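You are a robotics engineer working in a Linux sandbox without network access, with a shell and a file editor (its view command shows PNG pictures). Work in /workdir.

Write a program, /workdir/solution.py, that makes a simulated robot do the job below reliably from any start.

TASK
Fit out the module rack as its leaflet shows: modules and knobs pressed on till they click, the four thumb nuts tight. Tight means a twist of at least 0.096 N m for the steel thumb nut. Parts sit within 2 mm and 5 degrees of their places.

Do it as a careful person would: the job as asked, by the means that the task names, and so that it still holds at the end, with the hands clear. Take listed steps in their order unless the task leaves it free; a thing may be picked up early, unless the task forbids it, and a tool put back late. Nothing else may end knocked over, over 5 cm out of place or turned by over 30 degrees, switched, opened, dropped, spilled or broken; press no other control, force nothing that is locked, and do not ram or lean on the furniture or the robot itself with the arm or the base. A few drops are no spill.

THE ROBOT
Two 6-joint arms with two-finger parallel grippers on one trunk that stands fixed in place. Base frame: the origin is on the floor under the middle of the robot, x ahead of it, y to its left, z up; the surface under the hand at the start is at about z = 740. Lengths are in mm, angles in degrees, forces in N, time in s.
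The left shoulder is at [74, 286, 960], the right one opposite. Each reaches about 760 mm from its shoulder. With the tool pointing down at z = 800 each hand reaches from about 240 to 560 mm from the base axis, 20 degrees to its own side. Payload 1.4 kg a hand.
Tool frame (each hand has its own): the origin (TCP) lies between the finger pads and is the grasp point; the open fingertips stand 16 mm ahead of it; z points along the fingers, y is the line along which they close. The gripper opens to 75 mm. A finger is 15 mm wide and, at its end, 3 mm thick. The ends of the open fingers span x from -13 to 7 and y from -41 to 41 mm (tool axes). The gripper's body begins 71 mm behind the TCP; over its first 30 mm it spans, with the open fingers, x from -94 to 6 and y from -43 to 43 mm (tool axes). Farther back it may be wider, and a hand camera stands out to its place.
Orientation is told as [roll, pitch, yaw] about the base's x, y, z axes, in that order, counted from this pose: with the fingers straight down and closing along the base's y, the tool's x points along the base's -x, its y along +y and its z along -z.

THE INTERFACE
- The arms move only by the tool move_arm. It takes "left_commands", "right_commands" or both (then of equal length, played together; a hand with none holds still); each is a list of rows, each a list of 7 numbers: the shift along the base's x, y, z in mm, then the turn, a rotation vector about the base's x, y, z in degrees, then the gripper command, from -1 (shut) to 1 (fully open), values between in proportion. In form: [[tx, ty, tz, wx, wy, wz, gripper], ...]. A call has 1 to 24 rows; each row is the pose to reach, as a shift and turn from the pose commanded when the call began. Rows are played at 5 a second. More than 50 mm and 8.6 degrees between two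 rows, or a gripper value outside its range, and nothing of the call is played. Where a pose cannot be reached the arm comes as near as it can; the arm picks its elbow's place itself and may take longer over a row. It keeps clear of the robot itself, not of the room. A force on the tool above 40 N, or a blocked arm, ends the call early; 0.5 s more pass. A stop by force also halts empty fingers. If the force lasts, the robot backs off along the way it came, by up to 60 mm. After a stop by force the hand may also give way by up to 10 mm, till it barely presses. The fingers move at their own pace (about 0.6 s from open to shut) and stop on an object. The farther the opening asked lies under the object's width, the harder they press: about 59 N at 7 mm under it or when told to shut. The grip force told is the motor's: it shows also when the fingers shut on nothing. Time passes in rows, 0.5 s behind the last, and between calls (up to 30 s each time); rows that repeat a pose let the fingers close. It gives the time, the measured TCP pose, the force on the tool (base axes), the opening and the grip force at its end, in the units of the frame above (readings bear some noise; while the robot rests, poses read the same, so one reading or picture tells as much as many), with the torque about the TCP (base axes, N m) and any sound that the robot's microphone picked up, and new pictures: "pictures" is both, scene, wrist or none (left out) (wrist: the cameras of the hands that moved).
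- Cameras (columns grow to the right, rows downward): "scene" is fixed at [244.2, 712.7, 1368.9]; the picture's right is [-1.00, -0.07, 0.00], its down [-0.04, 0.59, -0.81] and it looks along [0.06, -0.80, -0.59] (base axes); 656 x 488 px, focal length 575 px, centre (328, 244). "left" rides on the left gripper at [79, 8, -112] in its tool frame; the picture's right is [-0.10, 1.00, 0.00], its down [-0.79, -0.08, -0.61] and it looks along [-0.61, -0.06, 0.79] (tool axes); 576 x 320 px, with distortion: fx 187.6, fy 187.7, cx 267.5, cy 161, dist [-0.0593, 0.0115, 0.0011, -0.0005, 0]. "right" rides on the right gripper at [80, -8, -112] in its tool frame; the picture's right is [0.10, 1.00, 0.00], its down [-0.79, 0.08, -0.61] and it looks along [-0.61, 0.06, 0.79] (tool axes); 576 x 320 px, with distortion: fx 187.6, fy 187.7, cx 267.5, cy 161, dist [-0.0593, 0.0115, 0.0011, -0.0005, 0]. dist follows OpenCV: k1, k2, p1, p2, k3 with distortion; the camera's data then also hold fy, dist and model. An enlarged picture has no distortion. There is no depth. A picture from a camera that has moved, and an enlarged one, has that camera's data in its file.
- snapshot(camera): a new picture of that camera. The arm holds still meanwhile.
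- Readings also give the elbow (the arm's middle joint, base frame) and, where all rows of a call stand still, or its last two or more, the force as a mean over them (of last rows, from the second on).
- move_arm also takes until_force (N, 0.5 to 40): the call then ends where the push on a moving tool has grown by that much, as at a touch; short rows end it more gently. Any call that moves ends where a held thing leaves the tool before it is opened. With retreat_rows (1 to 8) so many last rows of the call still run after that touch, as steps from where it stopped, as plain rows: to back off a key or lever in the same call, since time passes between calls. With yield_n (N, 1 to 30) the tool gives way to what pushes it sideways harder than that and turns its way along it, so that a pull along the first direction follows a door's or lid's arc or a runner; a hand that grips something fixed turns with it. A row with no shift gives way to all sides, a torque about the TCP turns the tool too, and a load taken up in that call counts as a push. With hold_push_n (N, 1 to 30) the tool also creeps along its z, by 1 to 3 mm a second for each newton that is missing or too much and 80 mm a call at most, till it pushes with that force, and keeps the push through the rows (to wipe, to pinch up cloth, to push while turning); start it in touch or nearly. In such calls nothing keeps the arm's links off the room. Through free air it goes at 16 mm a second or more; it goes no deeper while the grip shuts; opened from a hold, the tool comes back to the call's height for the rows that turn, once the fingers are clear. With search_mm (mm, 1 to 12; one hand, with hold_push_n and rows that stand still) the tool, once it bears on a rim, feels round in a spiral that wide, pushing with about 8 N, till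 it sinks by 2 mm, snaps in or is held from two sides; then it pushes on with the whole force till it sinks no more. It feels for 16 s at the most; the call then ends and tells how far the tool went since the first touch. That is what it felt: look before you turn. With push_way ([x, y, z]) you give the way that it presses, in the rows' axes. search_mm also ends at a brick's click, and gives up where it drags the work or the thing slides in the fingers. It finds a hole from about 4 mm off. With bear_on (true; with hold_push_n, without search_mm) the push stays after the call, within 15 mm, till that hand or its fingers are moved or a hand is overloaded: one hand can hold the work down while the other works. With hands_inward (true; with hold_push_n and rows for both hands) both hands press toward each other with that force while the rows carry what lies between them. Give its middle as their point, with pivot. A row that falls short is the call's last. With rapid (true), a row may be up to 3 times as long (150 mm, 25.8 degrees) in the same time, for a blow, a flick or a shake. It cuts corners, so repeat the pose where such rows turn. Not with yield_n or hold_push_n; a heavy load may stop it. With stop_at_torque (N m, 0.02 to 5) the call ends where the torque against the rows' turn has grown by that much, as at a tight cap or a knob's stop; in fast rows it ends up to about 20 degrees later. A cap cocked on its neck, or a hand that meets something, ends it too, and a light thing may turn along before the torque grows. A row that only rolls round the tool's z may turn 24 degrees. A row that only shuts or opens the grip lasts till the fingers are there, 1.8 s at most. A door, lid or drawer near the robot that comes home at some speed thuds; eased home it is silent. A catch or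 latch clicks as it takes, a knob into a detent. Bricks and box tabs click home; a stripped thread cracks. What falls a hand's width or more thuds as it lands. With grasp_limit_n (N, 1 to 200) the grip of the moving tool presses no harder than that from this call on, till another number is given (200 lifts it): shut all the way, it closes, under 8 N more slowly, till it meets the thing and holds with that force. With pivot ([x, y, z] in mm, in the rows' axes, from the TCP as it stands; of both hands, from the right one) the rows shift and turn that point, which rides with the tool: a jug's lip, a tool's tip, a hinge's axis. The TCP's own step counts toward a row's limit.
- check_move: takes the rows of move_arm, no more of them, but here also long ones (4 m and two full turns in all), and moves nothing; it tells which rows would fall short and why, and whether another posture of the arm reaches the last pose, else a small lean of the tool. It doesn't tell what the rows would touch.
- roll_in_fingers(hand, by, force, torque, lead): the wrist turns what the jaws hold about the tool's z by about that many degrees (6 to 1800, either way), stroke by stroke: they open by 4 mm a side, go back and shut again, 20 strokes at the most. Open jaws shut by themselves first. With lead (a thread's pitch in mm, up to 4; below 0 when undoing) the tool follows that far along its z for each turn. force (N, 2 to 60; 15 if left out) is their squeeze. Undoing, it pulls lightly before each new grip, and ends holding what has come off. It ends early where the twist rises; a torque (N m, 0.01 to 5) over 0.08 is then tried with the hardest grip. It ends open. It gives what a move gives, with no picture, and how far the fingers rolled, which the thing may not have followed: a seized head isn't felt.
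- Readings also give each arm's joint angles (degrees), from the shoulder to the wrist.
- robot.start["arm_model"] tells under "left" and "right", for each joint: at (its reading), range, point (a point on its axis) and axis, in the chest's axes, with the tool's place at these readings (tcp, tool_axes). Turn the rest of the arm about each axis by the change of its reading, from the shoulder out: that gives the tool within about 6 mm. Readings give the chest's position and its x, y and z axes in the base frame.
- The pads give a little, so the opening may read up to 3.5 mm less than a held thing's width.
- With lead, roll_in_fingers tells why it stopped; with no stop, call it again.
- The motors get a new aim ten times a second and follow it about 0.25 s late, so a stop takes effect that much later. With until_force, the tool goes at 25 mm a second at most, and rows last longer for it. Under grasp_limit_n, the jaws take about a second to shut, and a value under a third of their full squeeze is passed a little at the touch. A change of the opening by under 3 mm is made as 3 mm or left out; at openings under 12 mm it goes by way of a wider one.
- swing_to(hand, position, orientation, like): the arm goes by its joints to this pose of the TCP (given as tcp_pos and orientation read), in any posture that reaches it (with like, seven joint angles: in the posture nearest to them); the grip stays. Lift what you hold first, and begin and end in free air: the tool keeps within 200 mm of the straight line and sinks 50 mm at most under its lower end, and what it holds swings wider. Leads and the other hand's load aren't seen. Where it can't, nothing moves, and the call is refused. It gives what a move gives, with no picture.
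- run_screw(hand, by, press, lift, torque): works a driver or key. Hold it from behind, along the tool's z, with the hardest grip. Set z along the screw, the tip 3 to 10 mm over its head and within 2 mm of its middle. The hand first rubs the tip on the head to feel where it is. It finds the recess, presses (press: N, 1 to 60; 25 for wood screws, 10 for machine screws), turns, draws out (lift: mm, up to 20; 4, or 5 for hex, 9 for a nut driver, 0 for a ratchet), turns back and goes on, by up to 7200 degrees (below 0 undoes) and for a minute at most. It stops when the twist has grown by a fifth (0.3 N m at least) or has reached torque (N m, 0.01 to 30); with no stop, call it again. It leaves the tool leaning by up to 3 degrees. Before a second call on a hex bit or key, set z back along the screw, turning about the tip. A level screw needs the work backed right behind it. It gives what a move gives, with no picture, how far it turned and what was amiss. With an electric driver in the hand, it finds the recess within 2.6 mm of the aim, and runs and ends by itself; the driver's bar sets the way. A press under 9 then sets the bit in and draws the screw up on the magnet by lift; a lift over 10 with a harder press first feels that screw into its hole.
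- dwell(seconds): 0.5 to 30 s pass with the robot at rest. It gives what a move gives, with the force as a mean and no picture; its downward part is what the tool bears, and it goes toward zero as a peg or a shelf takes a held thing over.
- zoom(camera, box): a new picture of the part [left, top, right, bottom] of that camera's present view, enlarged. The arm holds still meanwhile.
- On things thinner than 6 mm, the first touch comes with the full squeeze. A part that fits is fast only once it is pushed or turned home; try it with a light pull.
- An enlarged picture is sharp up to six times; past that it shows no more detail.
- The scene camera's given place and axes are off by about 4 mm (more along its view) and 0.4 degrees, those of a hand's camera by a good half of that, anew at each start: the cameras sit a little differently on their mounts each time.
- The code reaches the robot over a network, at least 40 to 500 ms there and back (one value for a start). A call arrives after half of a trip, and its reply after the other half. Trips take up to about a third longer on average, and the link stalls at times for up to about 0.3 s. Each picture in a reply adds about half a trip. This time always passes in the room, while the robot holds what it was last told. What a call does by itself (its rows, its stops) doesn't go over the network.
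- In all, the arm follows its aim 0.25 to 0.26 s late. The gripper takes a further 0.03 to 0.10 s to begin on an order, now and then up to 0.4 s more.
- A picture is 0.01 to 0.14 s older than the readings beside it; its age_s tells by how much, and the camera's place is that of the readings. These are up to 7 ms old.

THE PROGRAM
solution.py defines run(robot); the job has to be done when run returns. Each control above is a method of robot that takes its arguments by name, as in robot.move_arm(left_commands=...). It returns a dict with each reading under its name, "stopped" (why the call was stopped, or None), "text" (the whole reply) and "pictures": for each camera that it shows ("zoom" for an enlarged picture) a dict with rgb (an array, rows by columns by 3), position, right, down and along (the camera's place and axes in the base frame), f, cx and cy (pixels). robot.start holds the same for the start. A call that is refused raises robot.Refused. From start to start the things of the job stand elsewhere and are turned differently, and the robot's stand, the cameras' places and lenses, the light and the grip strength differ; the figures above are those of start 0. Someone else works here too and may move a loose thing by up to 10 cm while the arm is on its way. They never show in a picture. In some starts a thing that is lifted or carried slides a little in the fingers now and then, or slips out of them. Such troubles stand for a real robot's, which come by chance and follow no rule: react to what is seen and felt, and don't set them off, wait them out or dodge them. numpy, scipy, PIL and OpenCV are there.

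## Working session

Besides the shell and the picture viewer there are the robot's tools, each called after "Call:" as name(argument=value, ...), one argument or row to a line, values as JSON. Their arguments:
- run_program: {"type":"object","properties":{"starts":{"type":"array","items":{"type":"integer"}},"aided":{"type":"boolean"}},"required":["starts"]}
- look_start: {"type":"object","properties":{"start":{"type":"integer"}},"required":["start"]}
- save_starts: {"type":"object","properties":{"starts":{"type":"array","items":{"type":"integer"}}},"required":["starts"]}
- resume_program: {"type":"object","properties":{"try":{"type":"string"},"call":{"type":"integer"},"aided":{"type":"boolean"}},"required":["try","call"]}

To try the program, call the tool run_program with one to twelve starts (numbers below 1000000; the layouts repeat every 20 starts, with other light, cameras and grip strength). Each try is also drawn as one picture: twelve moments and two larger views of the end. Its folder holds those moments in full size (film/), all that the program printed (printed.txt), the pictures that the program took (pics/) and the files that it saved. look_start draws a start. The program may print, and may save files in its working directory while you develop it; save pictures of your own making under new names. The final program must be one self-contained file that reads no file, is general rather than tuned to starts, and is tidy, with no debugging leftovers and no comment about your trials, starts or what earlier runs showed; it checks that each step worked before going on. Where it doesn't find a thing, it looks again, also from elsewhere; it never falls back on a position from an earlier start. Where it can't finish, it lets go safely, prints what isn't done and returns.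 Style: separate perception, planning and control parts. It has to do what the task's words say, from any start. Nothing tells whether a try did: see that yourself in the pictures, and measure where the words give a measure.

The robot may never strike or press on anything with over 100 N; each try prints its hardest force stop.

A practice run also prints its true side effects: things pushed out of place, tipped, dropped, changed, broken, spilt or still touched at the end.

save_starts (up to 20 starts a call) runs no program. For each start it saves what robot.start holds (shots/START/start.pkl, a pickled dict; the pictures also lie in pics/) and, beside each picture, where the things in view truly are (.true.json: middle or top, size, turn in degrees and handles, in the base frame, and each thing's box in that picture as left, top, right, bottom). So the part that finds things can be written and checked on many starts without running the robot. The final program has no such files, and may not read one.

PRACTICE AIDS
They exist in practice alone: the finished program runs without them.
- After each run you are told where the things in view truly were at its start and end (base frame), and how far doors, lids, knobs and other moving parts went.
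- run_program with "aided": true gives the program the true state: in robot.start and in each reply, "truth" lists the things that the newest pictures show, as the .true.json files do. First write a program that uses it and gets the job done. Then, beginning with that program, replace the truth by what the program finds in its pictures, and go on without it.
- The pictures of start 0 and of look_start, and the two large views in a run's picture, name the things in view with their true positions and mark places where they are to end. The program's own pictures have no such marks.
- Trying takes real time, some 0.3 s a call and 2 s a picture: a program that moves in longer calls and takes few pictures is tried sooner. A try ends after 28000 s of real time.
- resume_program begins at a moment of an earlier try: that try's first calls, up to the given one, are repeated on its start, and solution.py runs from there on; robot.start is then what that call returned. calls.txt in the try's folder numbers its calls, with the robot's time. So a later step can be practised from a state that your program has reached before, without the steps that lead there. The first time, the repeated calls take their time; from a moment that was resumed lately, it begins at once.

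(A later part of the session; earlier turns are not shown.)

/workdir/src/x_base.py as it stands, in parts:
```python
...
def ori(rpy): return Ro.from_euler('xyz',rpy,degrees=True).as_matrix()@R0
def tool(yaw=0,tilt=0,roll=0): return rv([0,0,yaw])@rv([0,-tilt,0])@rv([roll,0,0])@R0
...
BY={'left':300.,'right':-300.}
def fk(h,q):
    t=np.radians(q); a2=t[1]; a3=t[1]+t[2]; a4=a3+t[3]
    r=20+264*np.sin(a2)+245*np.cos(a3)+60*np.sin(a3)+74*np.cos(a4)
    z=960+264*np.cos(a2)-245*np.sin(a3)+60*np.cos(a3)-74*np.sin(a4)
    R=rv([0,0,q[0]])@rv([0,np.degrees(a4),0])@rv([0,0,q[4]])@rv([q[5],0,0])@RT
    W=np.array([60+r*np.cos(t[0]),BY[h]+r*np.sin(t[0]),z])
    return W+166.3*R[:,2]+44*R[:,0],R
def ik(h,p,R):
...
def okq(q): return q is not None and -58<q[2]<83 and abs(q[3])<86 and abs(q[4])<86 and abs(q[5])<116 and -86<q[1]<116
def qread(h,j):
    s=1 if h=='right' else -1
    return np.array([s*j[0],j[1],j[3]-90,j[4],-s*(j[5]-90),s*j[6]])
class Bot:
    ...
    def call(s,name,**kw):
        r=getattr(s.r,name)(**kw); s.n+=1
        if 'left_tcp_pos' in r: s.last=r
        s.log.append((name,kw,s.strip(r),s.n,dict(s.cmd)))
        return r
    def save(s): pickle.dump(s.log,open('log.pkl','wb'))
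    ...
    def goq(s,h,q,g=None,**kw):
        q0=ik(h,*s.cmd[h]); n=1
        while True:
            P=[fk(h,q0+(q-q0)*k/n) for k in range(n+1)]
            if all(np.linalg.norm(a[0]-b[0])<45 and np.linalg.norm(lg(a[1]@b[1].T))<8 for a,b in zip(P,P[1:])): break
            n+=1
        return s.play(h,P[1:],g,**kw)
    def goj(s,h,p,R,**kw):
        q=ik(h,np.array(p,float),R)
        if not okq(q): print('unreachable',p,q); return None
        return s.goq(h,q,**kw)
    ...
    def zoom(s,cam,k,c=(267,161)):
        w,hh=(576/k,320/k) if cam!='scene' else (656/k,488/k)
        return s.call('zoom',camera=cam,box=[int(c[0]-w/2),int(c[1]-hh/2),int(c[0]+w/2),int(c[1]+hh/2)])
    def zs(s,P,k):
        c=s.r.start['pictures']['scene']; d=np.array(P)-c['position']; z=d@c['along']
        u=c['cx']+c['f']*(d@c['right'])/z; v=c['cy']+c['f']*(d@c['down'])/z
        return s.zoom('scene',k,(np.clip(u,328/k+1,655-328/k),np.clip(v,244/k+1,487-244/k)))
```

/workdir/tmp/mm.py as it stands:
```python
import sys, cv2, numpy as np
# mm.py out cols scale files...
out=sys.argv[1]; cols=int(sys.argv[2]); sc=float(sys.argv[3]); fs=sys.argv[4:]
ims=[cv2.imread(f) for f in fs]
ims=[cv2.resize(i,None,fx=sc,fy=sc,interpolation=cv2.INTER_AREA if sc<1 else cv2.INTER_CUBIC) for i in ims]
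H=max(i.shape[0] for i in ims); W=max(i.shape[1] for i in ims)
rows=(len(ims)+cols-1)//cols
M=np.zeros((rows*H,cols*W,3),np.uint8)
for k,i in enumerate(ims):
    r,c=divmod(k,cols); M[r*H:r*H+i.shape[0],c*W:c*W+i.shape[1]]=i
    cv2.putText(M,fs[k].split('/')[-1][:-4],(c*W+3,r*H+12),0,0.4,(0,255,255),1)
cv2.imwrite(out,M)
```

Call:
run_program(
  starts=[7,10,17,12],
  aided=true,
)

```text
start 7: the program ran to its end; ended at 67 s after 65 calls; force stops 0; side effects: none; picture: runs/005_start7/film.png
truly, at the start (base frame, mm): red module middle [492.0, -220.0, 770.0], turned 90.0 degrees; large red knob middle [403.0, -107.0, 758.0], turned 1.0 degrees; small red knob middle [364.0, 102.0, 758.0], turned -2.0 degrees; steel thumb nut middle [335.0, 60.0, 756.0], turned 115.0 degrees; blue module middle [554.0, 176.0, 770.0], turned -106.0 degrees; large blue knob middle [638.0, 50.0, 751.0], turned 95.0 degrees; small blue knob middle [276.0, -84.0, 748.0], turned -156.0 degrees; steel thumb nut middle [403.0, 107.0, 756.0], turned -169.0 degrees; yellow module middle [521.0, -150.0, 786.0], turned -90.0 degrees; large yellow knob middle [361.0, -67.0, 758.0], turned 88.0 degrees; small yellow knob middle [308.0, -129.0, 758.0], turned 58.0 degrees; steel thumb nut middle [370.0, 18.0, 756.0], turned -178.0 degrees; green module middle [438.0, 280.0, 770.0], turned -91.0 degrees; large green knob middle [275.0, -46.0, 753.0], turned -93.0 degrees; small green knob middle [427.0, 333.0, 758.0], turned -141.0 degrees; steel thumb nut middle [409.0, -43.0, 756.0], turned -154.0 degrees
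truly, at the end (base frame, mm): red module middle [492.0, -220.0, 770.0], turned 90.0 degrees; large red knob middle [403.0, -107.0, 758.0], turned 1.0 degrees; small red knob middle [364.0, 102.0, 758.0], turned -2.0 degrees; steel thumb nut middle [335.0, 60.0, 756.0], turned 115.0 degrees; blue module middle [554.0, 176.0, 770.0], turned -106.0 degrees; large blue knob middle [638.0, 50.0, 751.0], turned 95.0 degrees; small blue knob middle [276.0, -84.0, 748.0], turned -156.0 degrees; steel thumb nut middle [403.0, 107.0, 756.0], turned -169.0 degrees; yellow module middle [521.0, -150.0, 786.0], turned -90.0 degrees; large yellow knob middle [361.0, -67.0, 758.0], turned 88.0 degrees; small yellow knob middle [308.0, -129.0, 758.0], turned 58.0 degrees; steel thumb nut middle [370.0, 18.0, 756.0], turned -178.0 degrees; green module middle [438.0, 280.0, 770.0], turned -91.0 degrees; large green knob middle [275.0, -46.0, 753.0], turned -93.0 degrees; small green knob middle [427.0, 333.0, 758.0], turned -141.0 degrees; steel thumb nut middle [409.0, -43.0, 756.0], turned -154.0 degrees
RACK None dict_keys(['red module', 'large red knob', 'small red knob', 'steel thumb nut', 'blue module', 'large blue knob', 'small blue knob', 'yellow module', 'large yellow knob', 'small yellow knob', 'green module', 'large green knob', 'small green knob'])

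start 10: the program ran to its end; ended at 71 s after 65 calls; force stops 0; side effects: none; picture: runs/005_start10/film.png
truly, at the start (base frame, mm): red module middle [571.0, -275.0, 786.0], turned -90.0 degrees; large red knob middle [375.0, 129.0, 758.0], turned -85.0 degrees; small red knob middle [454.0, 151.0, 758.0], turned 30.0 degrees; steel thumb nut middle [389.0, 81.0, 756.0], turned -147.0 degrees; blue module middle [571.0, 140.0, 786.0], turned -90.0 degrees; large blue knob middle [461.0, 106.0, 758.0], turned -139.0 degrees; small blue knob middle [310.0, -63.0, 748.0], turned 90.0 degrees; steel thumb nut middle [427.0, -29.0, 756.0], turned -102.0 degrees; yellow module middle [571.0, -200.0, 786.0], turned -90.0 degrees; large yellow knob middle [427.0, 18.0, 758.0], turned 66.0 degrees; small yellow knob middle [437.0, -74.0, 758.0], turned -120.0 degrees; steel thumb nut middle [520.0, 94.0, 756.0], turned -164.0 degrees; green module middle [502.0, 236.0, 770.0], turned 92.0 degrees; large green knob middle [311.0, -279.0, 751.0], turned -85.0 degrees; small green knob middle [356.0, 286.0, 758.0], turned -115.0 degrees; steel thumb nut middle [448.0, -188.0, 756.0], turned 78.0 degrees
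truly, at the end (base frame, mm): red module middle [571.0, -275.0, 786.0], turned -90.0 degrees; large red knob middle [375.0, 129.0, 758.0], turned -85.0 degrees; small red knob middle [454.0, 151.0, 758.0], turned 30.0 degrees; steel thumb nut middle [389.0, 81.0, 756.0], turned -147.0 degrees; blue module middle [571.0, 140.0, 786.0], turned -90.0 degrees; large blue knob middle [461.0, 106.0, 758.0], turned -139.0 degrees; small blue knob middle [310.0, -63.0, 748.0], turned 90.0 degrees; steel thumb nut middle [427.0, -29.0, 756.0], turned -102.0 degrees; yellow module middle [571.0, -200.0, 786.0], turned -90.0 degrees; large yellow knob middle [427.0, 18.0, 758.0], turned 66.0 degrees; small yellow knob middle [437.0, -74.0, 758.0], turned -120.0 degrees; steel thumb nut middle [520.0, 94.0, 756.0], turned -164.0 degrees; green module middle [502.0, 236.0, 770.0], turned 92.0 degrees; large green knob middle [311.0, -279.0, 751.0], turned -85.0 degrees; small green knob middle [356.0, 286.0, 758.0], turned -115.0 degrees; steel thumb nut middle [448.0, -188.0, 756.0], turned 78.0 degrees
RACK None dict_keys(['red module', 'large red knob', 'small red knob', 'steel thumb nut', 'blue module', 'large blue knob', 'small blue knob', 'yellow module', 'large yellow knob', 'small yellow knob', 'green module', 'large green knob', 'small green knob'])

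start 17: the program ran to its end; ended at 88 s after 63 calls; force stops 0; side effects: none; picture: runs/005_start17/film.png
truly, at the start (base frame, mm): red module middle [361.0, -241.0, 770.0], turned 169.0 degrees; large red knob middle [287.0, -128.0, 758.0], turned -78.0 degrees; small red knob middle [396.0, 90.0, 758.0], turned 175.0 degrees; steel thumb nut middle [330.0, 123.0, 756.0], turned 9.0 degrees; blue module middle [471.0, 140.0, 786.0], turned -90.0 degrees; large blue knob middle [257.0, -55.0, 758.0], turned -152.0 degrees; small blue knob middle [444.0, -319.0, 758.0], turned -3.0 degrees; steel thumb nut middle [349.0, -60.0, 756.0], turned -85.0 degrees; yellow module middle [471.0, -200.0, 786.0], turned -90.0 degrees; large yellow knob middle [260.0, 132.0, 758.0], turned -90.0 degrees; steel thumb nut middle [312.0, -29.0, 756.0], turned 28.0 degrees; green module middle [471.0, 215.0, 786.0], turned -90.0 degrees; large green knob middle [424.0, -249.0, 758.0], turned -170.0 degrees; small green knob middle [515.0, 277.0, 758.0], turned 8.0 degrees; grey project board middle [401.0, -30.0, 745.0], turned -90.0 degrees; module rack middle [461.0, -30.0, 787.0], turned -90.0 degrees
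truly, at the end (base frame, mm): red module middle [361.0, -241.0, 770.0], turned 169.0 degrees; large red knob middle [287.0, -128.0, 758.0], turned -78.0 degrees; small red knob middle [396.0, 90.0, 758.0], turned 175.0 degrees; steel thumb nut middle [330.0, 123.0, 756.0], turned 9.0 degrees; blue module middle [471.0, 140.0, 786.0], turned -90.0 degrees; large blue knob middle [257.0, -55.0, 758.0], turned -152.0 degrees; small blue knob middle [444.0, -319.0, 758.0], turned -3.0 degrees; steel thumb nut middle [349.0, -60.0, 756.0], turned -85.0 degrees; yellow module middle [471.0, -200.0, 786.0], turned -90.0 degrees; large yellow knob middle [260.0, 132.0, 758.0], turned -90.0 degrees; steel thumb nut middle [312.0, -29.0, 756.0], turned 28.0 degrees; green module middle [471.0, 215.0, 786.0], turned -90.0 degrees; large green knob middle [424.0, -249.0, 758.0], turned -170.0 degrees; small green knob middle [515.0, 277.0, 758.0], turned 8.0 degrees; tape tray middle [304.0, 425.0, 765.0], turned -90.0 degrees; folded teal t-shirt middle [415.0, -529.0, 769.0], turned -89.0 degrees
RACK None dict_keys(['red module', 'large red knob', 'small red knob', 'steel thumb nut', 'blue module', 'large blue knob', 'small blue knob', 'yellow module', 'large yellow knob', 'green module', 'large green knob', 'small green knob', 'tape tray', 'folded teal t-shirt'])

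start 12: the program ran to its end; ended at 70 s after 63 calls; force stops 0; side effects: none; picture: runs/005_start12/film.png
truly, at the start (base frame, mm): red module middle [601.0, -302.0, 770.0], turned 74.0 degrees; large red knob middle [310.0, -28.0, 758.0], turned -176.0 degrees; small red knob middle [403.0, 15.0, 758.0], turned 175.0 degrees; steel thumb nut middle [351.0, -10.0, 756.0], turned 161.0 degrees; blue module middle [521.0, 140.0, 786.0], turned -90.0 degrees; large blue knob middle [350.0, 105.0, 758.0], turned 138.0 degrees; small blue knob middle [452.0, -296.0, 758.0], turned 149.0 degrees; steel thumb nut middle [614.0, 47.0, 756.0], turned -123.0 degrees; yellow module middle [538.0, -166.0, 770.0], turned -83.0 degrees; small yellow knob middle [314.0, 59.0, 758.0], turned -62.0 degrees; steel thumb nut middle [380.0, -226.0, 756.0], turned -97.0 degrees; green module middle [525.0, 250.0, 770.0], turned 151.0 degrees; large green knob middle [399.0, -268.0, 758.0], turned 125.0 degrees; small green knob middle [374.0, 184.0, 758.0], turned -103.0 degrees; steel thumb nut middle [427.0, 108.0, 756.0], turned 7.0 degrees; grey project board middle [451.0, -30.0, 745.0], turned -90.0 degrees
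truly, at the end (base frame, mm): red module middle [601.0, -302.0, 770.0], turned 74.0 degrees; large red knob middle [310.0, -28.0, 758.0], turned -176.0 degrees; small red knob middle [403.0, 15.0, 758.0], turned 175.0 degrees; steel thumb nut middle [351.0, -10.0, 756.0], turned 161.0 degrees; blue module middle [521.0, 140.0, 786.0], turned -90.0 degrees; large blue knob middle [350.0, 105.0, 758.0], turned 138.0 degrees; small blue knob middle [452.0, -296.0, 758.0], turned 149.0 degrees; steel thumb nut middle [614.0, 47.0, 756.0], turned -123.0 degrees; yellow module middle [538.0, -166.0, 770.0], turned -83.0 degrees; large yellow knob middle [615.0, -51.0, 758.0], turned 16.0 degrees; small yellow knob middle [314.0, 59.0, 758.0], turned -62.0 degrees; steel thumb nut middle [380.0, -226.0, 756.0], turned -97.0 degrees; green module middle [525.0, 250.0, 770.0], turned 151.0 degrees; large green knob middle [399.0, -268.0, 758.0], turned 125.0 degrees; small green knob middle [374.0, 184.0, 758.0], turned -103.0 degrees; steel thumb nut middle [427.0, 108.0, 756.0], turned 7.0 degrees
RACK None dict_keys(['red module', 'large red knob', 'small red knob', 'steel thumb nut', 'blue module', 'large blue knob', 'small blue knob', 'yellow module', 'large yellow knob', 'small yellow knob', 'green module', 'large green knob', 'small green knob'])
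```

```bash
cd /workdir; ls runs
```

```text
002_start1
003_start4
004_start1
005_start10
005_start12
005_start17
005_start7
```

```bash
cd /workdir; cat > tmp/fr.py <<'E'
import sys; sys.path.insert(0,'src')
from x_base import *
import glob
np.set_printoptions(precision=2,suppress=True,linewidth=200)
from PIL import Image, ImageDraw
W=np.full((2*260,6*220,3),255,np.uint8)
for fi,f in enumerate(sorted(glob.glob('runs/005*/log.pkl'))):
    L=pickle.load(open(f,'rb'))
    for hi,h in enumerate(['left','right']):
        prev=None; D=[];E=[];res=[]
        for name,kw,r,n,cmd in L:
            if 'left_tcp_pos' not in r: continue
            q=ik(h,np.array(r[h+'_tcp_pos']),ori(r[h+'_orientation'])); qr=qread(h,r[h+'_joint angles'])
            res.append(q-qr)
            if h+'_commands' in kw and prev is not None:
                qc=ik(h,*cmd[h]); D.append(qc-prev); E.append(qc-q)
            prev=q
        D=np.array(D);E=np.array(E)
        print(f[9:17],h[0],'pos',np.array([np.median(E[D[:,j]>1.5,j]) for j in range(6)]),'neg',np.array([np.median(E[D[:,j]<-1.5,j]) for j in range(6)]),'ikres',np.abs(res).max(0))
        for j in range(6):
            cv2.line(W,(j*220,hi*260+130),(j*220+215,hi*260+130),(200,200,200)); cv2.line(W,(j*220+110,hi*260),(j*220+110,hi*260+255),(200,200,200))
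            for d,e in zip(D[:,j],E[:,j]):
                cv2.circle(W,(int(j*220+110+np.clip(d,-5,5)*20),int(hi*260+130-e*80)),2,[(255,0,0),(0,160,0),(0,0,255),(0,0,0)][fi],-1)
cv2.imwrite('tmp/a.png',W)
E
python3 tmp/fr.py; ls runs/005_start7/pics runs/005_start10/pics runs/005_start17/pics runs/005_start12/pics | grep png | tr '\n' ' '
python3 tmp/mm.py tmp/b.png 2 1 runs/005_start7/pics/00[4-9]_zoom.png
```

```text
start10/ l pos [0.17 0.74 0.42 0.45 0.49 0.34] neg [-0.32 -0.66 -0.75 -0.43 -0.49 -0.48] ikres [0.09 0.12 0.13 0.14 0.09 0.08]
start10/ r pos [0.35 0.47 0.45 0.43 0.54 0.48] neg [-0.26 -0.75 -0.64 -0.56 -0.4  -0.4 ] ikres [0.11 0.1  0.1  0.09 0.09 0.13]
start12/ l pos [0.33 0.82 0.4  0.6  0.44 0.46] neg [-0.18 -0.65 -0.91 -0.44 -0.63 -0.27] ikres [0.08 0.08 0.16 0.14 0.09 0.1 ]
start12/ r pos [0.23 0.52 0.43 0.33 0.31 0.3 ] neg [-0.22 -0.62 -0.47 -0.65 -0.43 -0.45] ikres [0.08 0.12 0.17 0.12 0.09 0.13]
start17/ l pos [0.31 0.57 0.52 0.36 0.33 0.27] neg [-0.29 -0.69 -0.54 -0.47 -0.33 -0.46] ikres [0.07 0.1  0.12 0.14 0.08 0.09]
start17/ r pos [0.33 0.58 0.61 0.34 0.43 0.41] neg [-0.21 -0.74 -0.6  -0.45 -0.39 -0.29] ikres [0.07 0.11 0.18 0.13 0.1  0.12]
start7/l l pos [0.29 0.67 0.46 0.37 0.32 0.26] neg [-0.37 -0.85 -0.56 -0.46 -0.38 -0.47] ikres [0.09 0.11 0.13 0.09 0.09 0.1 ]
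start7/l r pos [0.4  0.63 0.44 0.53 0.61 0.43] neg [-0.29 -0.81 -0.64 -0.33 -0.39 -0.38] ikres [0.07 0.11 0.14 0.12 0.1  0.09]
000_left.png 000_right.png 000_scene.png 004_scene.png 005_zoom.png 006_zoom.png 007_zoom.png 008_zoom.png 009_zoom.png 010_zoom.png 011_zoom.png 012_zoom.png 000_left.png 000_right.png 000_scene.png 004_scene.png 005_zoom.png 006_zoom.png 007_zoom.png 008_zoom.png 009_zoom.png 010_zoom.png 000_left.png 000_right.png 000_scene.png 004_scene.png 005_zoom.png 006_zoom.png 007_zoom.png 008_zoom.png 009_zoom.png 010_zoom.png 000_left.png 000_right.png 000_scene.png 004_scene.png 005_zoom.png 006_zoom.png 007_zoom.png 008_zoom.png 009_zoom.png 010_zoom.png 011_zoom.png 012_zoom.png 
```

View /workdir/tmp/a.png

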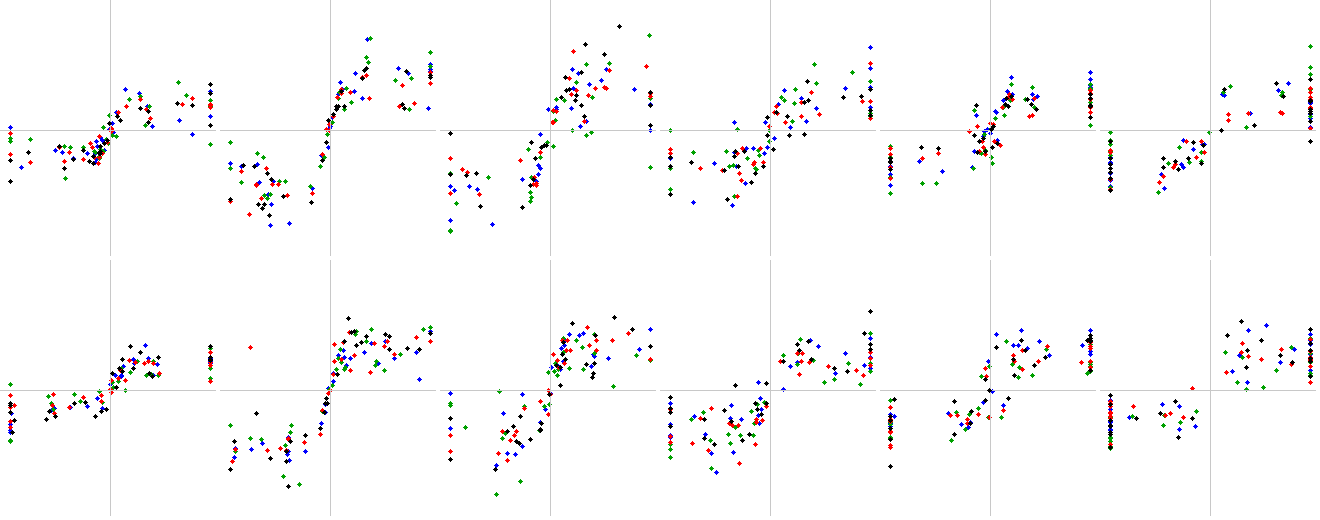

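View /workdir/tmp/b.png

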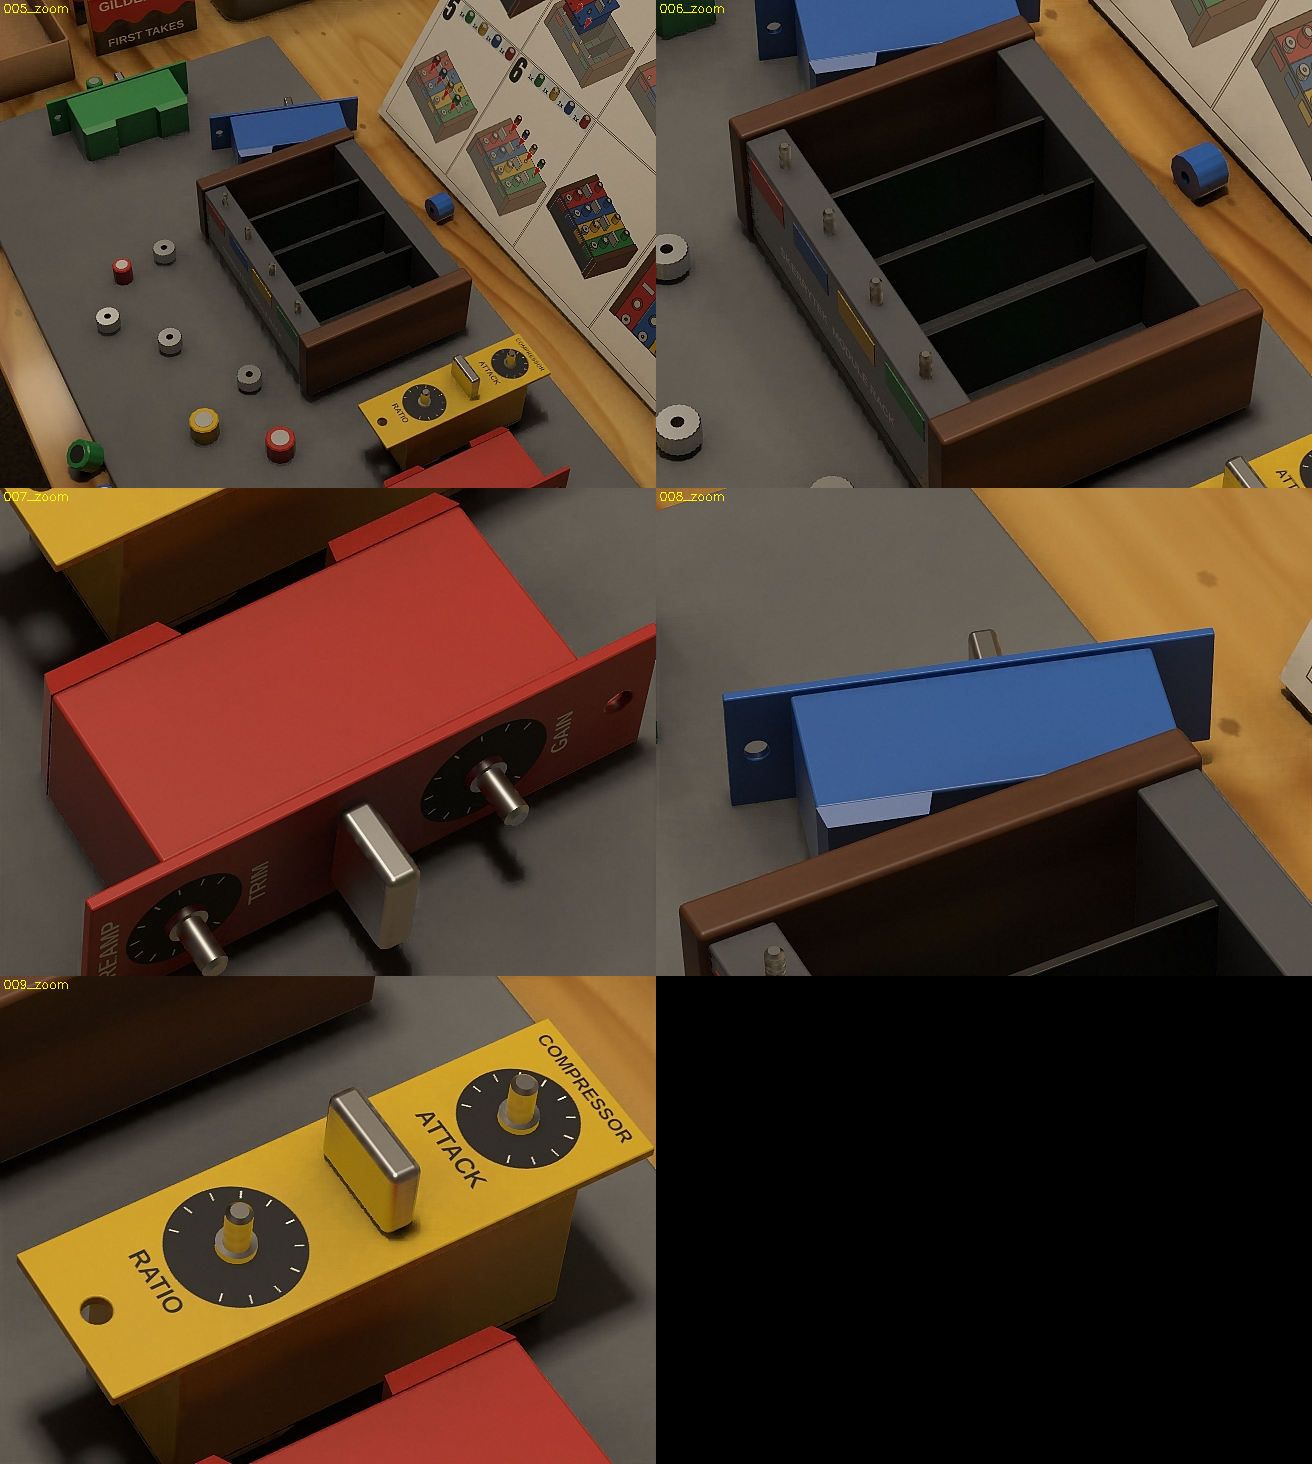

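```bash
cd /workdir; cat > tmp/meas.py <<'E'
import json, numpy as np, cv2
np.set_printoptions(precision=1,suppress=True,linewidth=200)
def cam(f):
    c=json.load(open(f)); R=np.array([c['right'],c['down'],c['along']]); return c,R,np.array(c['position'])
def ray(c,R,uv): return R.T@np.array([(uv[0]-c['cx'])/c['f'],(uv[1]-c['cy'])/c['f'],1])
def onp(c,R,p,uv,ax,val):
    d=ray(c,R,uv); return p+d*(val-p[ax])/d[ax]
c,R,p=cam('runs/005_start7/pics/009_zoom.json')
Z=802
pc=np.array([onp(c,R,p,uv,2,Z) for uv in [(18,277),(547,43),(654,175),(115,422)]]); print(pc, pc.mean(0)); o=pc.mean(0)
for n,uv in dict(hole=(96,334),holeL=(80,334),d1=(236,271),d1L=(163,270),d1R=(309,272),d2=(518,143),d2L=(456,138),d2R=(581,147),hb1=(324,179),hb2=(393,257),hb3=(414,243)).items(): print(n,onp(c,R,p,uv,2,Z)-o)
for n,uv in dict(s1top=(239,234),s2top=(525,106),col1=(236,263),col2=(518,137),htop=(375,156)).items(): print(n,onp(c,R,p,uv,1,o[1])-o)
for n,uv in dict(h1=(345,116),h2=(408,196),h3=(331,120),h4=(357,111)).items(): print(n,onp(c,R,p,uv,2,Z+21)-o)
for n,uv in dict(pb=(116,427),b1=(122,430),b2=(579,214),b3=(556,315),b4=(552,326)).items(): print(n,onp(c,R,p,uv,1,o[1]-(20.5 if n=='pb' else 19))-o)
c,R,p=cam('runs/005_start7/pics/006_zoom.json')
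print('rack')
f=lambda uv:(uv[0]-656,uv[1])
for Z in (812,818):
  pc=np.array([onp(c,R,p,f(uv),2,Z) for uv in [(729,119),(1018,17),(1262,306),(941,443)]]); print(pc, pc.mean(0))
o=np.array([511,20,0])+(o-[521,-150,0])*[1,1,0]; print(o)
for n,uv in dict(cb1=(1250,409),ct=(1262,309),ct2=(941,446)).items(): print(n,onp(c,R,p,f(uv),1,o[1]-98)-o)
for n,uv in dict(s1=(785,164),s2=(828,232),s3=(876,301),s4=(926,375),s1t=(785,146),s4t=(925,355)).items(): print(n,onp(c,R,p,f(uv),0,o[0]-58)-o)
for n,uv in dict(r1=(746,143),r2=(781,130),r3=(997,52),r4=(1034,39),r5=(1203,305),r6=(968,398),r7=(925,415)).items(): print(n,onp(c,R,p,f(uv),2,808)-o)
for n,uv in dict(d1a=(833,196),d1b=(1044,119),d2a=(877,262),d2b=(1093,182),d3a=(922,332),d3b=(1146,248)).items(): print(n,onp(c,R,p,f(uv),1,o[1]+{'1':42,'2':0,'3':-42}[n[1]])-o)
for n,uv in dict(t1=(750,160),t2=(783,207),t3=(783,222),t4=(793,224),t5=(828,276),t6=(828,292),t7=(885,363),t8=(924,422),t9=(924,440),b=(928,478),b2=(748,222)).items(): print(n,onp(c,R,p,f(uv),0,o[0]-68)-o)
E
python3 tmp/meas.py; python3 tmp/mm.py tmp/b.png 2 1 runs/005_start17/pics/00[68]_zoom.png runs/005_start12/pics/006_zoom.png runs/005_start10/pics/006_zoom.png runs/005_start7/pics/01[12]_zoom.png
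```

```text
[[ 450.8 -134.7  802. ]
 [ 585.6 -134.9  802. ]
 [ 585.4 -175.7  802. ]
 [ 450.9 -175.2  802. ]] [ 518.1 -155.1  802. ]
hole [-60.    0.3   0. ]
holeL [-62.9   1.9   0. ]
d1 [-25.8   0.2   0. ]
d1L [-39.3   7.7   0. ]
d1R [-12.2  -7.2   0. ]
d2 [46.1  0.3 -0. ]
d2L [34.9  7.7 -0. ]
d2R [57.6 -7.   0. ]
hb1 [ 3.6 11.8  0. ]
hb2 [  5.6 -12.3   0. ]
hb3 [ 11.5 -11.3   0. ]
s1top [-26.3   0.   13.9]
s2top [45.8  0.  13.7]
col1 [-26.2   0.    3.5]
col2 [45.5  0.   2.9]
htop [ 6.8  0.  20.3]
h1 [ 6.5 11.4 21. ]
h2 [  6.9 -12.3  21. ]
h3 [ 3.3 11.9 21. ]
h4 [ 9.5 11.3 21. ]
pb [-67.2 -20.5  -1.4]
b1 [-64.6 -19.   -6.4]
b2 [ 49.4 -19.   -4.6]
b3 [ 49.  -19.  -42.3]
b4 [ 48.5 -19.  -46.2]
rack
[[437.7 113.2 812. ]
 [576.6 112.6 812. ]
 [579.6 -79.4 812. ]
 [437.6 -80.4 812. ]] [507.9  16.5 812. ]
[[435.6 107.4 818. ]
 [573.3 106.8 818. ]
 [576.2 -83.5 818. ]
 [435.5 -84.5 818. ]] [505.2  11.5 818. ]
[508.1  14.9   0. ]
cb1 [ 69.8 -98.  752.7]
ct [ 68.6 -98.  815.5]
ct2 [-71.9 -98.  814.2]
s1 [-58.   69.9 804.7]
s2 [-58.   28.5 802.4]
s3 [-58.  -15.6 804.4]
s4 [-58.  -58.8 805. ]
s1t [-58.   68.4 816.7]
s4t [-58.  -58.2 816.4]
r1 [-68.5  85.7 808. ]
r2 [-52.2  85.9 808. ]
r3 [ 51.5  85.8 808. ]
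r4 [ 69.9  85.6 808. ]
r5 [ 53.4 -80.3 808. ]
r6 [-50.1 -78.4 808. ]
r7 [-68.3 -78.  808. ]
d1a [-49.1  42.  806.8]
d1b [ 50.5  42.  805.5]
d2a [-49.7   0.  807.8]
d2b [ 50.2   0.  805.6]
d3a [-51.  -42.  809.2]
d3b [ 50.6 -42.  805.6]
t1 [-68.   84.1 799. ]
t2 [-68.   50.7 801.4]
t3 [-68.   52.  791.1]
t4 [-68.   41.  800.3]
t5 [-68.    7.7 801.3]
t6 [-68.    8.7 790.6]
t7 [-68.  -43.4 801.4]
t8 [-68.  -76.5 801.8]
t9 [-68.  -76.2 790.5]
b [-68.  -79.2 769.9]
b2 [-68.   93.5 751.7]
```

View /workdir/tmp/b.png

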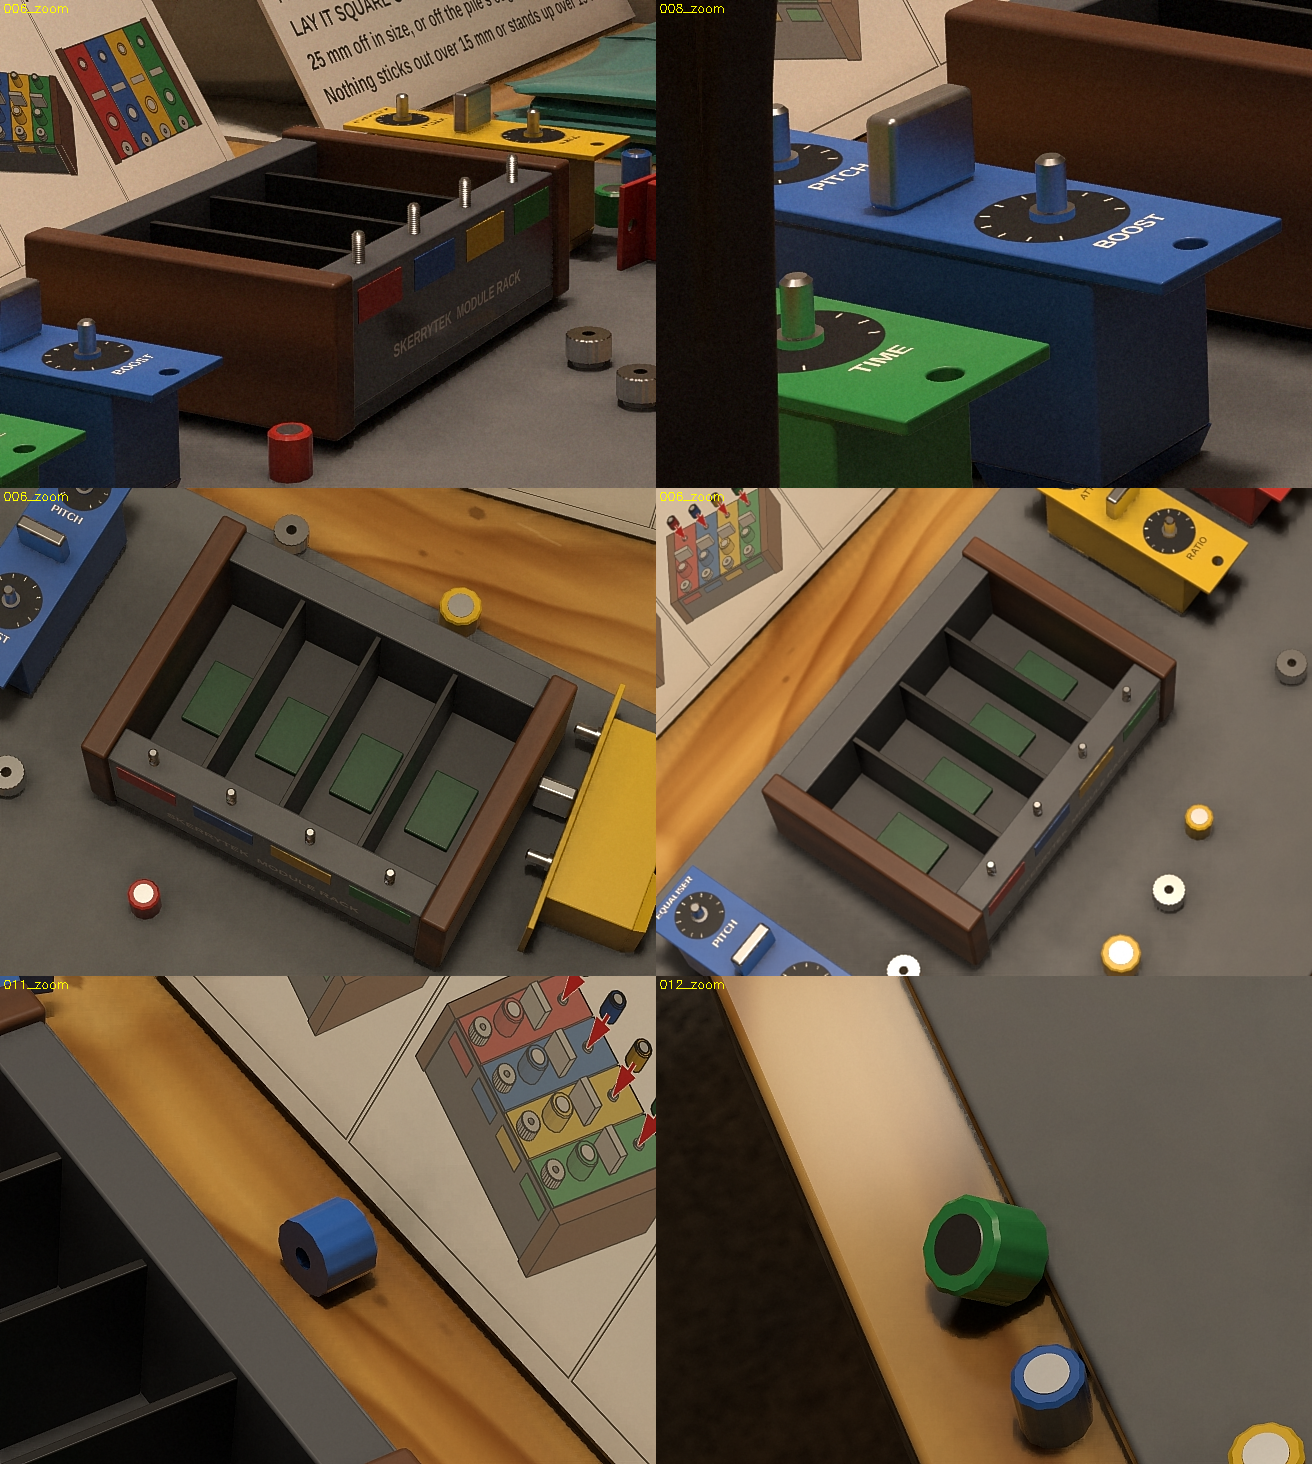

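```bash
cd /workdir
cat > src/x3.py <<'E'
def run(robot):
    b=Bot(robot); rng=np.random.default_rng(1)
    T={t['name']:np.array(t['centre']) for t in robot.start['truth']}
    rack=T['blue module']-[10,170,36]
    try:
        b.goj('left',[150,560,1000],tool(60)); b.goj('right',[150,-560,1000],tool(-60))
        r=b.call('snapshot',camera='scene'); b.zs(rack,1.5)
        for h in ('left','right'):
            s=1 if h=='left' else -1
            n=0
            while n<22:
                p=rack+[rng.uniform(-190,30),s*rng.uniform(-80,220),rng.uniform(120,210)]
                rad=np.degrees(np.arctan2(p[1]-BY[h],p[0]-60))
                R=tool(rad+rng.uniform(-100,100),rng.uniform(-30,40))
                q=ik(h,p,R)
                if not okq(q): continue
                cam=p+R@[79,8*s,-112]; d=R.T@(rack+[0,0,50]-cam); 
                x=d@[-.1*s,1,0]; y=d@[-.79,-.08*s,-.61]; z=d@[-.61,-.06*s,.79]
                if z<0 or abs(x/z)>.8 or not -.65<y/z<.05: continue
                q0=ik(h,*b.cmd[h])
                ok=True
                for k in np.linspace(0,1,12):
                    pp,RR=fk(h,q0+(q-q0)*k)
                    pts=pp+np.array([[0,0,16],[-94,43,-71],[-94,-43,-71],[100,0,-105]])@RR.T
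                    if pts[:,2].min()<850 or pts[:,0].max()>rack[0]+140: ok=False
                if not ok and n>0: continue
                if n==0: b.goj(h,[300,s*200,1000],tool(0))
                b.goq(h,q); n+=1
                b.call('snapshot',camera=h)
                b.zoom(h,2,(np.clip(267+187*x/z,145,430),np.clip(161+187*y/z,81,238)))
                if n%4==0:
                    b.goq(h,q+rng.choice([-1,1],6)*1.5); b.call('snapshot',camera=h); b.zoom(h,2,(np.clip(267+187*x/z,145,430),np.clip(161+187*y/z,81,238)))
            b.goj(h,[300,s*200,1000],tool(0))
            if h=='left':
                for yaw,tilt,g in [(0,0,1),(-60,0,1),(-100,0,-1),(50,0,0),(0,40,0)]:
                    if b.goj(h,[400,200,930],tool(yaw,tilt),g=g) is None: continue
                    b.zs([400,200,1000],2.2); b.zs([400,200,940],6)
                    b.call('snapshot',camera=h); b.zoom(h,3)
                b.goj(h,[300,s*200,1000],tool(0),g=1)
            b.goj(h,[150,s*560,1000],tool(s*60))
    finally: b.save()
E
cat src/x_base.py src/x3.py > solution.py
```

```text
(no output)
```

Call:
run_program(
  starts=[1,17,21],
  aided=true,
)

```text
start 1: the program ran to its end; ended at 239 s after 199 calls; force stops 0; side effects: none; picture: runs/006_start1/film.png
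truly, at the start (base frame, mm): red module middle [471.0, -225.0, 786.0], turned -90.0 degrees; large red knob middle [356.0, -131.0, 758.0], turned 89.0 degrees; small red knob middle [311.0, -109.0, 758.0], turned 4.0 degrees; steel thumb nut middle [261.0, -27.0, 756.0], turned 92.0 degrees; blue module middle [471.0, 190.0, 786.0], turned -90.0 degrees; large blue knob middle [283.0, 202.0, 758.0], turned -172.0 degrees; small blue knob middle [342.0, -205.0, 758.0], turned 13.0 degrees; steel thumb nut middle [420.0, 143.0, 756.0], turned -105.0 degrees; yellow module middle [471.0, -150.0, 786.0], turned -90.0 degrees; large yellow knob middle [308.0, -17.0, 758.0], turned 152.0 degrees; small yellow knob middle [419.0, -102.0, 758.0], turned -37.0 degrees; steel thumb nut middle [358.0, -25.0, 756.0], turned -121.0 degrees; green module middle [471.0, 265.0, 786.0], turned -90.0 degrees; large green knob middle [224.0, -140.0, 753.0], turned -50.0 degrees; small green knob middle [388.0, 335.0, 758.0], turned 6.0 degrees; steel thumb nut middle [324.0, -168.0, 756.0], turned -155.0 degrees
truly, at the end (base frame, mm): red module middle [471.0, -225.0, 786.0], turned -90.0 degrees; large red knob middle [356.0, -131.0, 758.0], turned 89.0 degrees; small red knob middle [311.0, -109.0, 758.0], turned 4.0 degrees; steel thumb nut middle [261.0, -27.0, 756.0], turned 92.0 degrees; blue module middle [471.0, 190.0, 786.0], turned -90.0 degrees; small blue knob middle [342.0, -205.0, 758.0], turned 13.0 degrees; steel thumb nut middle [420.0, 143.0, 756.0], turned -105.0 degrees; yellow module middle [471.0, -150.0, 786.0], turned -90.0 degrees; large yellow knob middle [308.0, -17.0, 758.0], turned 152.0 degrees; small yellow knob middle [419.0, -102.0, 758.0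], turned -37.0 degrees; steel thumb nut middle [358.0, -25.0, 756.0], turned -121.0 degrees; green module middle [471.0, 265.0, 786.0], turned -90.0 degrees; large green knob middle [224.0, -140.0, 753.0], turned -50.0 degrees; steel thumb nut middle [324.0, -168.0, 756.0], turned -155.0 degrees; tape tray middle [304.0, 475.0, 765.0], turned -90.0 degrees; folded teal t-shirt middle [415.0, -479.0, 769.0], turned -89.0 degrees

start 17: the program ran to its end; ended at 254 s after 198 calls; force stops 0; side effects: none; picture: runs/006_start17/film.png
truly, at the start (base frame, mm): red module middle [361.0, -241.0, 770.0], turned 169.0 degrees; large red knob middle [287.0, -128.0, 758.0], turned -78.0 degrees; small red knob middle [396.0, 90.0, 758.0], turned 175.0 degrees; steel thumb nut middle [330.0, 123.0, 756.0], turned 9.0 degrees; blue module middle [471.0, 140.0, 786.0], turned -90.0 degrees; large blue knob middle [257.0, -55.0, 758.0], turned -152.0 degrees; small blue knob middle [444.0, -319.0, 758.0], turned -3.0 degrees; steel thumb nut middle [349.0, -60.0, 756.0], turned -85.0 degrees; yellow module middle [471.0, -200.0, 786.0], turned -90.0 degrees; large yellow knob middle [260.0, 132.0, 758.0], turned -90.0 degrees; steel thumb nut middle [312.0, -29.0, 756.0], turned 28.0 degrees; green module middle [471.0, 215.0, 786.0], turned -90.0 degrees; large green knob middle [424.0, -249.0, 758.0], turned -170.0 degrees; small green knob middle [515.0, 277.0, 758.0], turned 8.0 degrees; grey project board middle [401.0, -30.0, 745.0], turned -90.0 degrees; module rack middle [461.0, -30.0, 787.0], turned -90.0 degrees
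truly, at the end (base frame, mm): red module middle [361.0, -241.0, 770.0], turned 169.0 degrees; large red knob middle [287.0, -128.0, 758.0], turned -78.0 degrees; small red knob middle [396.0, 90.0, 758.0], turned 175.0 degrees; steel thumb nut middle [330.0, 123.0, 756.0], turned 9.0 degrees; blue module middle [471.0, 140.0, 786.0], turned -90.0 degrees; large blue knob middle [257.0, -55.0, 758.0], turned -152.0 degrees; small blue knob middle [444.0, -319.0, 758.0], turned -3.0 degrees; steel thumb nut middle [349.0, -60.0, 756.0], turned -85.0 degrees; yellow module middle [471.0, -200.0, 786.0], turned -90.0 degrees; large yellow knob middle [260.0, 132.0, 758.0], turned -90.0 degrees; small yellow knob middle [583.0, -50.0, 748.0], turned 92.0 degrees; steel thumb nut middle [312.0, -29.0, 756.0], turned 28.0 degrees; green module middle [471.0, 215.0, 786.0], turned -90.0 degrees; large green knob middle [424.0, -249.0, 758.0], turned -170.0 degrees; small green knob middle [515.0, 277.0, 758.0], turned 8.0 degrees; steel thumb nut middle [579.0, -224.0, 749.0], turned 92.0 degrees

start 21: the program ran to its end; ended at 211 s after 199 calls; force stops 0; side effects: none; picture: runs/006_start21/film.png
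truly, at the start (base frame, mm): red module middle [471.0, -225.0, 786.0], turned -90.0 degrees; large red knob middle [356.0, -131.0, 758.0], turned 89.0 degrees; small red knob middle [311.0, -109.0, 758.0], turned 4.0 degrees; steel thumb nut middle [261.0, -27.0, 756.0], turned 92.0 degrees; blue module middle [471.0, 190.0, 786.0], turned -90.0 degrees; large blue knob middle [283.0, 202.0, 758.0], turned -172.0 degrees; small blue knob middle [342.0, -205.0, 758.0], turned 13.0 degrees; steel thumb nut middle [420.0, 143.0, 756.0], turned -105.0 degrees; yellow module middle [471.0, -150.0, 786.0], turned -90.0 degrees; large yellow knob middle [308.0, -17.0, 758.0], turned 152.0 degrees; small yellow knob middle [419.0, -102.0, 758.0], turned -37.0 degrees; steel thumb nut middle [358.0, -25.0, 756.0], turned -121.0 degrees; green module middle [471.0, 265.0, 786.0], turned -90.0 degrees; large green knob middle [224.0, -140.0, 753.0], turned -50.0 degrees; small green knob middle [388.0, 335.0, 758.0], turned 6.0 degrees; steel thumb nut middle [324.0, -168.0, 756.0], turned -155.0 degrees
truly, at the end (base frame, mm): red module middle [471.0, -225.0, 786.0], turned -90.0 degrees; large red knob middle [356.0, -131.0, 758.0], turned 89.0 degrees; small red knob middle [311.0, -109.0, 758.0], turned 4.0 degrees; steel thumb nut middle [261.0, -27.0, 756.0], turned 92.0 degrees; blue module middle [471.0, 190.0, 786.0], turned -90.0 degrees; large blue knob middle [283.0, 202.0, 758.0], turned -172.0 degrees; small blue knob middle [342.0, -205.0, 758.0], turned 13.0 degrees; steel thumb nut middle [420.0, 143.0, 756.0], turned -105.0 degrees; yellow module middle [471.0, -150.0, 786.0], turned -90.0 degrees; large yellow knob middle [308.0, -17.0, 758.0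], turned 152.0 degrees; small yellow knob middle [419.0, -102.0, 758.0], turned -37.0 degrees; steel thumb nut middle [358.0, -25.0, 756.0], turned -121.0 degrees; green module middle [471.0, 265.0, 786.0], turned -90.0 degrees; small green knob middle [388.0, 335.0, 758.0], turned 6.0 degrees; steel thumb nut middle [324.0, -168.0, 756.0], turned -155.0 degrees; tape tray middle [304.0, 475.0, 765.0], turned -90.0 degrees
```

```bash
cd /workdir; ls runs; python3 - <<'E'
import pickle
for s in (1,17):
  L=pickle.load(open(f'runs/006_start{s}/log.pkl','rb'))
  print([(e[3],e[1]['box']) for e in L if e[0]=='zoom' and e[1]['camera']=='scene'])
E
```

```text
002_start1
003_start4
004_start1
005_start10
005_start12
005_start17
005_start7
006_start1
006_start17
006_start21
[(4, [27, 120, 465, 446]), (90, [52, 96, 350, 318]), (91, [152, 209, 261, 291]), (95, [52, 96, 350, 318]), (96, [152, 209, 261, 291]), (100, [52, 96, 350, 318]), (101, [152, 209, 261, 291]), (105, [52, 96, 350, 318]), (106, [152, 209, 261, 291]), (110, [52, 96, 350, 318]), (111, [152, 209, 261, 291])]
[(4, [39, 161, 477, 487]), (89, [37, 83, 335, 304]), (90, [134, 209, 243, 290]), (94, [37, 83, 335, 304]), (95, [134, 209, 243, 290]), (99, [37, 83, 335, 304]), (100, [134, 209, 243, 290]), (104, [37, 83, 335, 304]), (105, [134, 209, 243, 290]), (109, [37, 83, 335, 304]), (110, [134, 209, 243, 290])]
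```

```bash
cd /workdir; P=runs/006_start17/pics; python3 tmp/mm.py tmp/b.png 2 1 $P/089_zoom.png $P/090_zoom.png $P/094_zoom.png $P/099_zoom.png $P/091*.png $P/092*.png $P/101*.png $P/102*.png
```

```text
[ WARN:0@0.012] global loadsave.cpp:275 findDecoder imread_('runs/006_start17/pics/090_zoom.png'): can't open/read file: check file path/integrity
[ WARN:0@0.012] global loadsave.cpp:275 findDecoder imread_('runs/006_start17/pics/094_zoom.png'): can't open/read file: check file path/integrity
[ WARN:0@0.012] global loadsave.cpp:275 findDecoder imread_('runs/006_start17/pics/099_zoom.png'): can't open/read file: check file path/integrity
[ WARN:0@0.012] global loadsave.cpp:275 findDecoder imread_('runs/006_start17/pics/091*.png'): can't open/read file: check file path/integrity
[ WARN:0@0.018] global loadsave.cpp:275 findDecoder imread_('runs/006_start17/pics/101*.png'): can't open/read file: check file path/integrity
Traceback (most recent call last):
  File "/workdir/tmp/mm.py", line 5, in <module>
    ims=[cv2.resize(i,None,fx=sc,fy=sc,interpolation=cv2.INTER_AREA if sc<1 else cv2.INTER_CUBIC) for i in ims]
         ~~~~~~~~~~^^^^^^^^^^^^^^^^^^^^^^^^^^^^^^^^^^^^^^^^^^^^^^^^^^^^^^^^^^^^^^^^^^^^^^^^^^^^^^
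cv2.error: OpenCV(4.12.0) /io/opencv/modules/imgproc/src/resize.cpp:4208: error: (-215:Assertion failed) !ssize.empty() in function 'resize'
```

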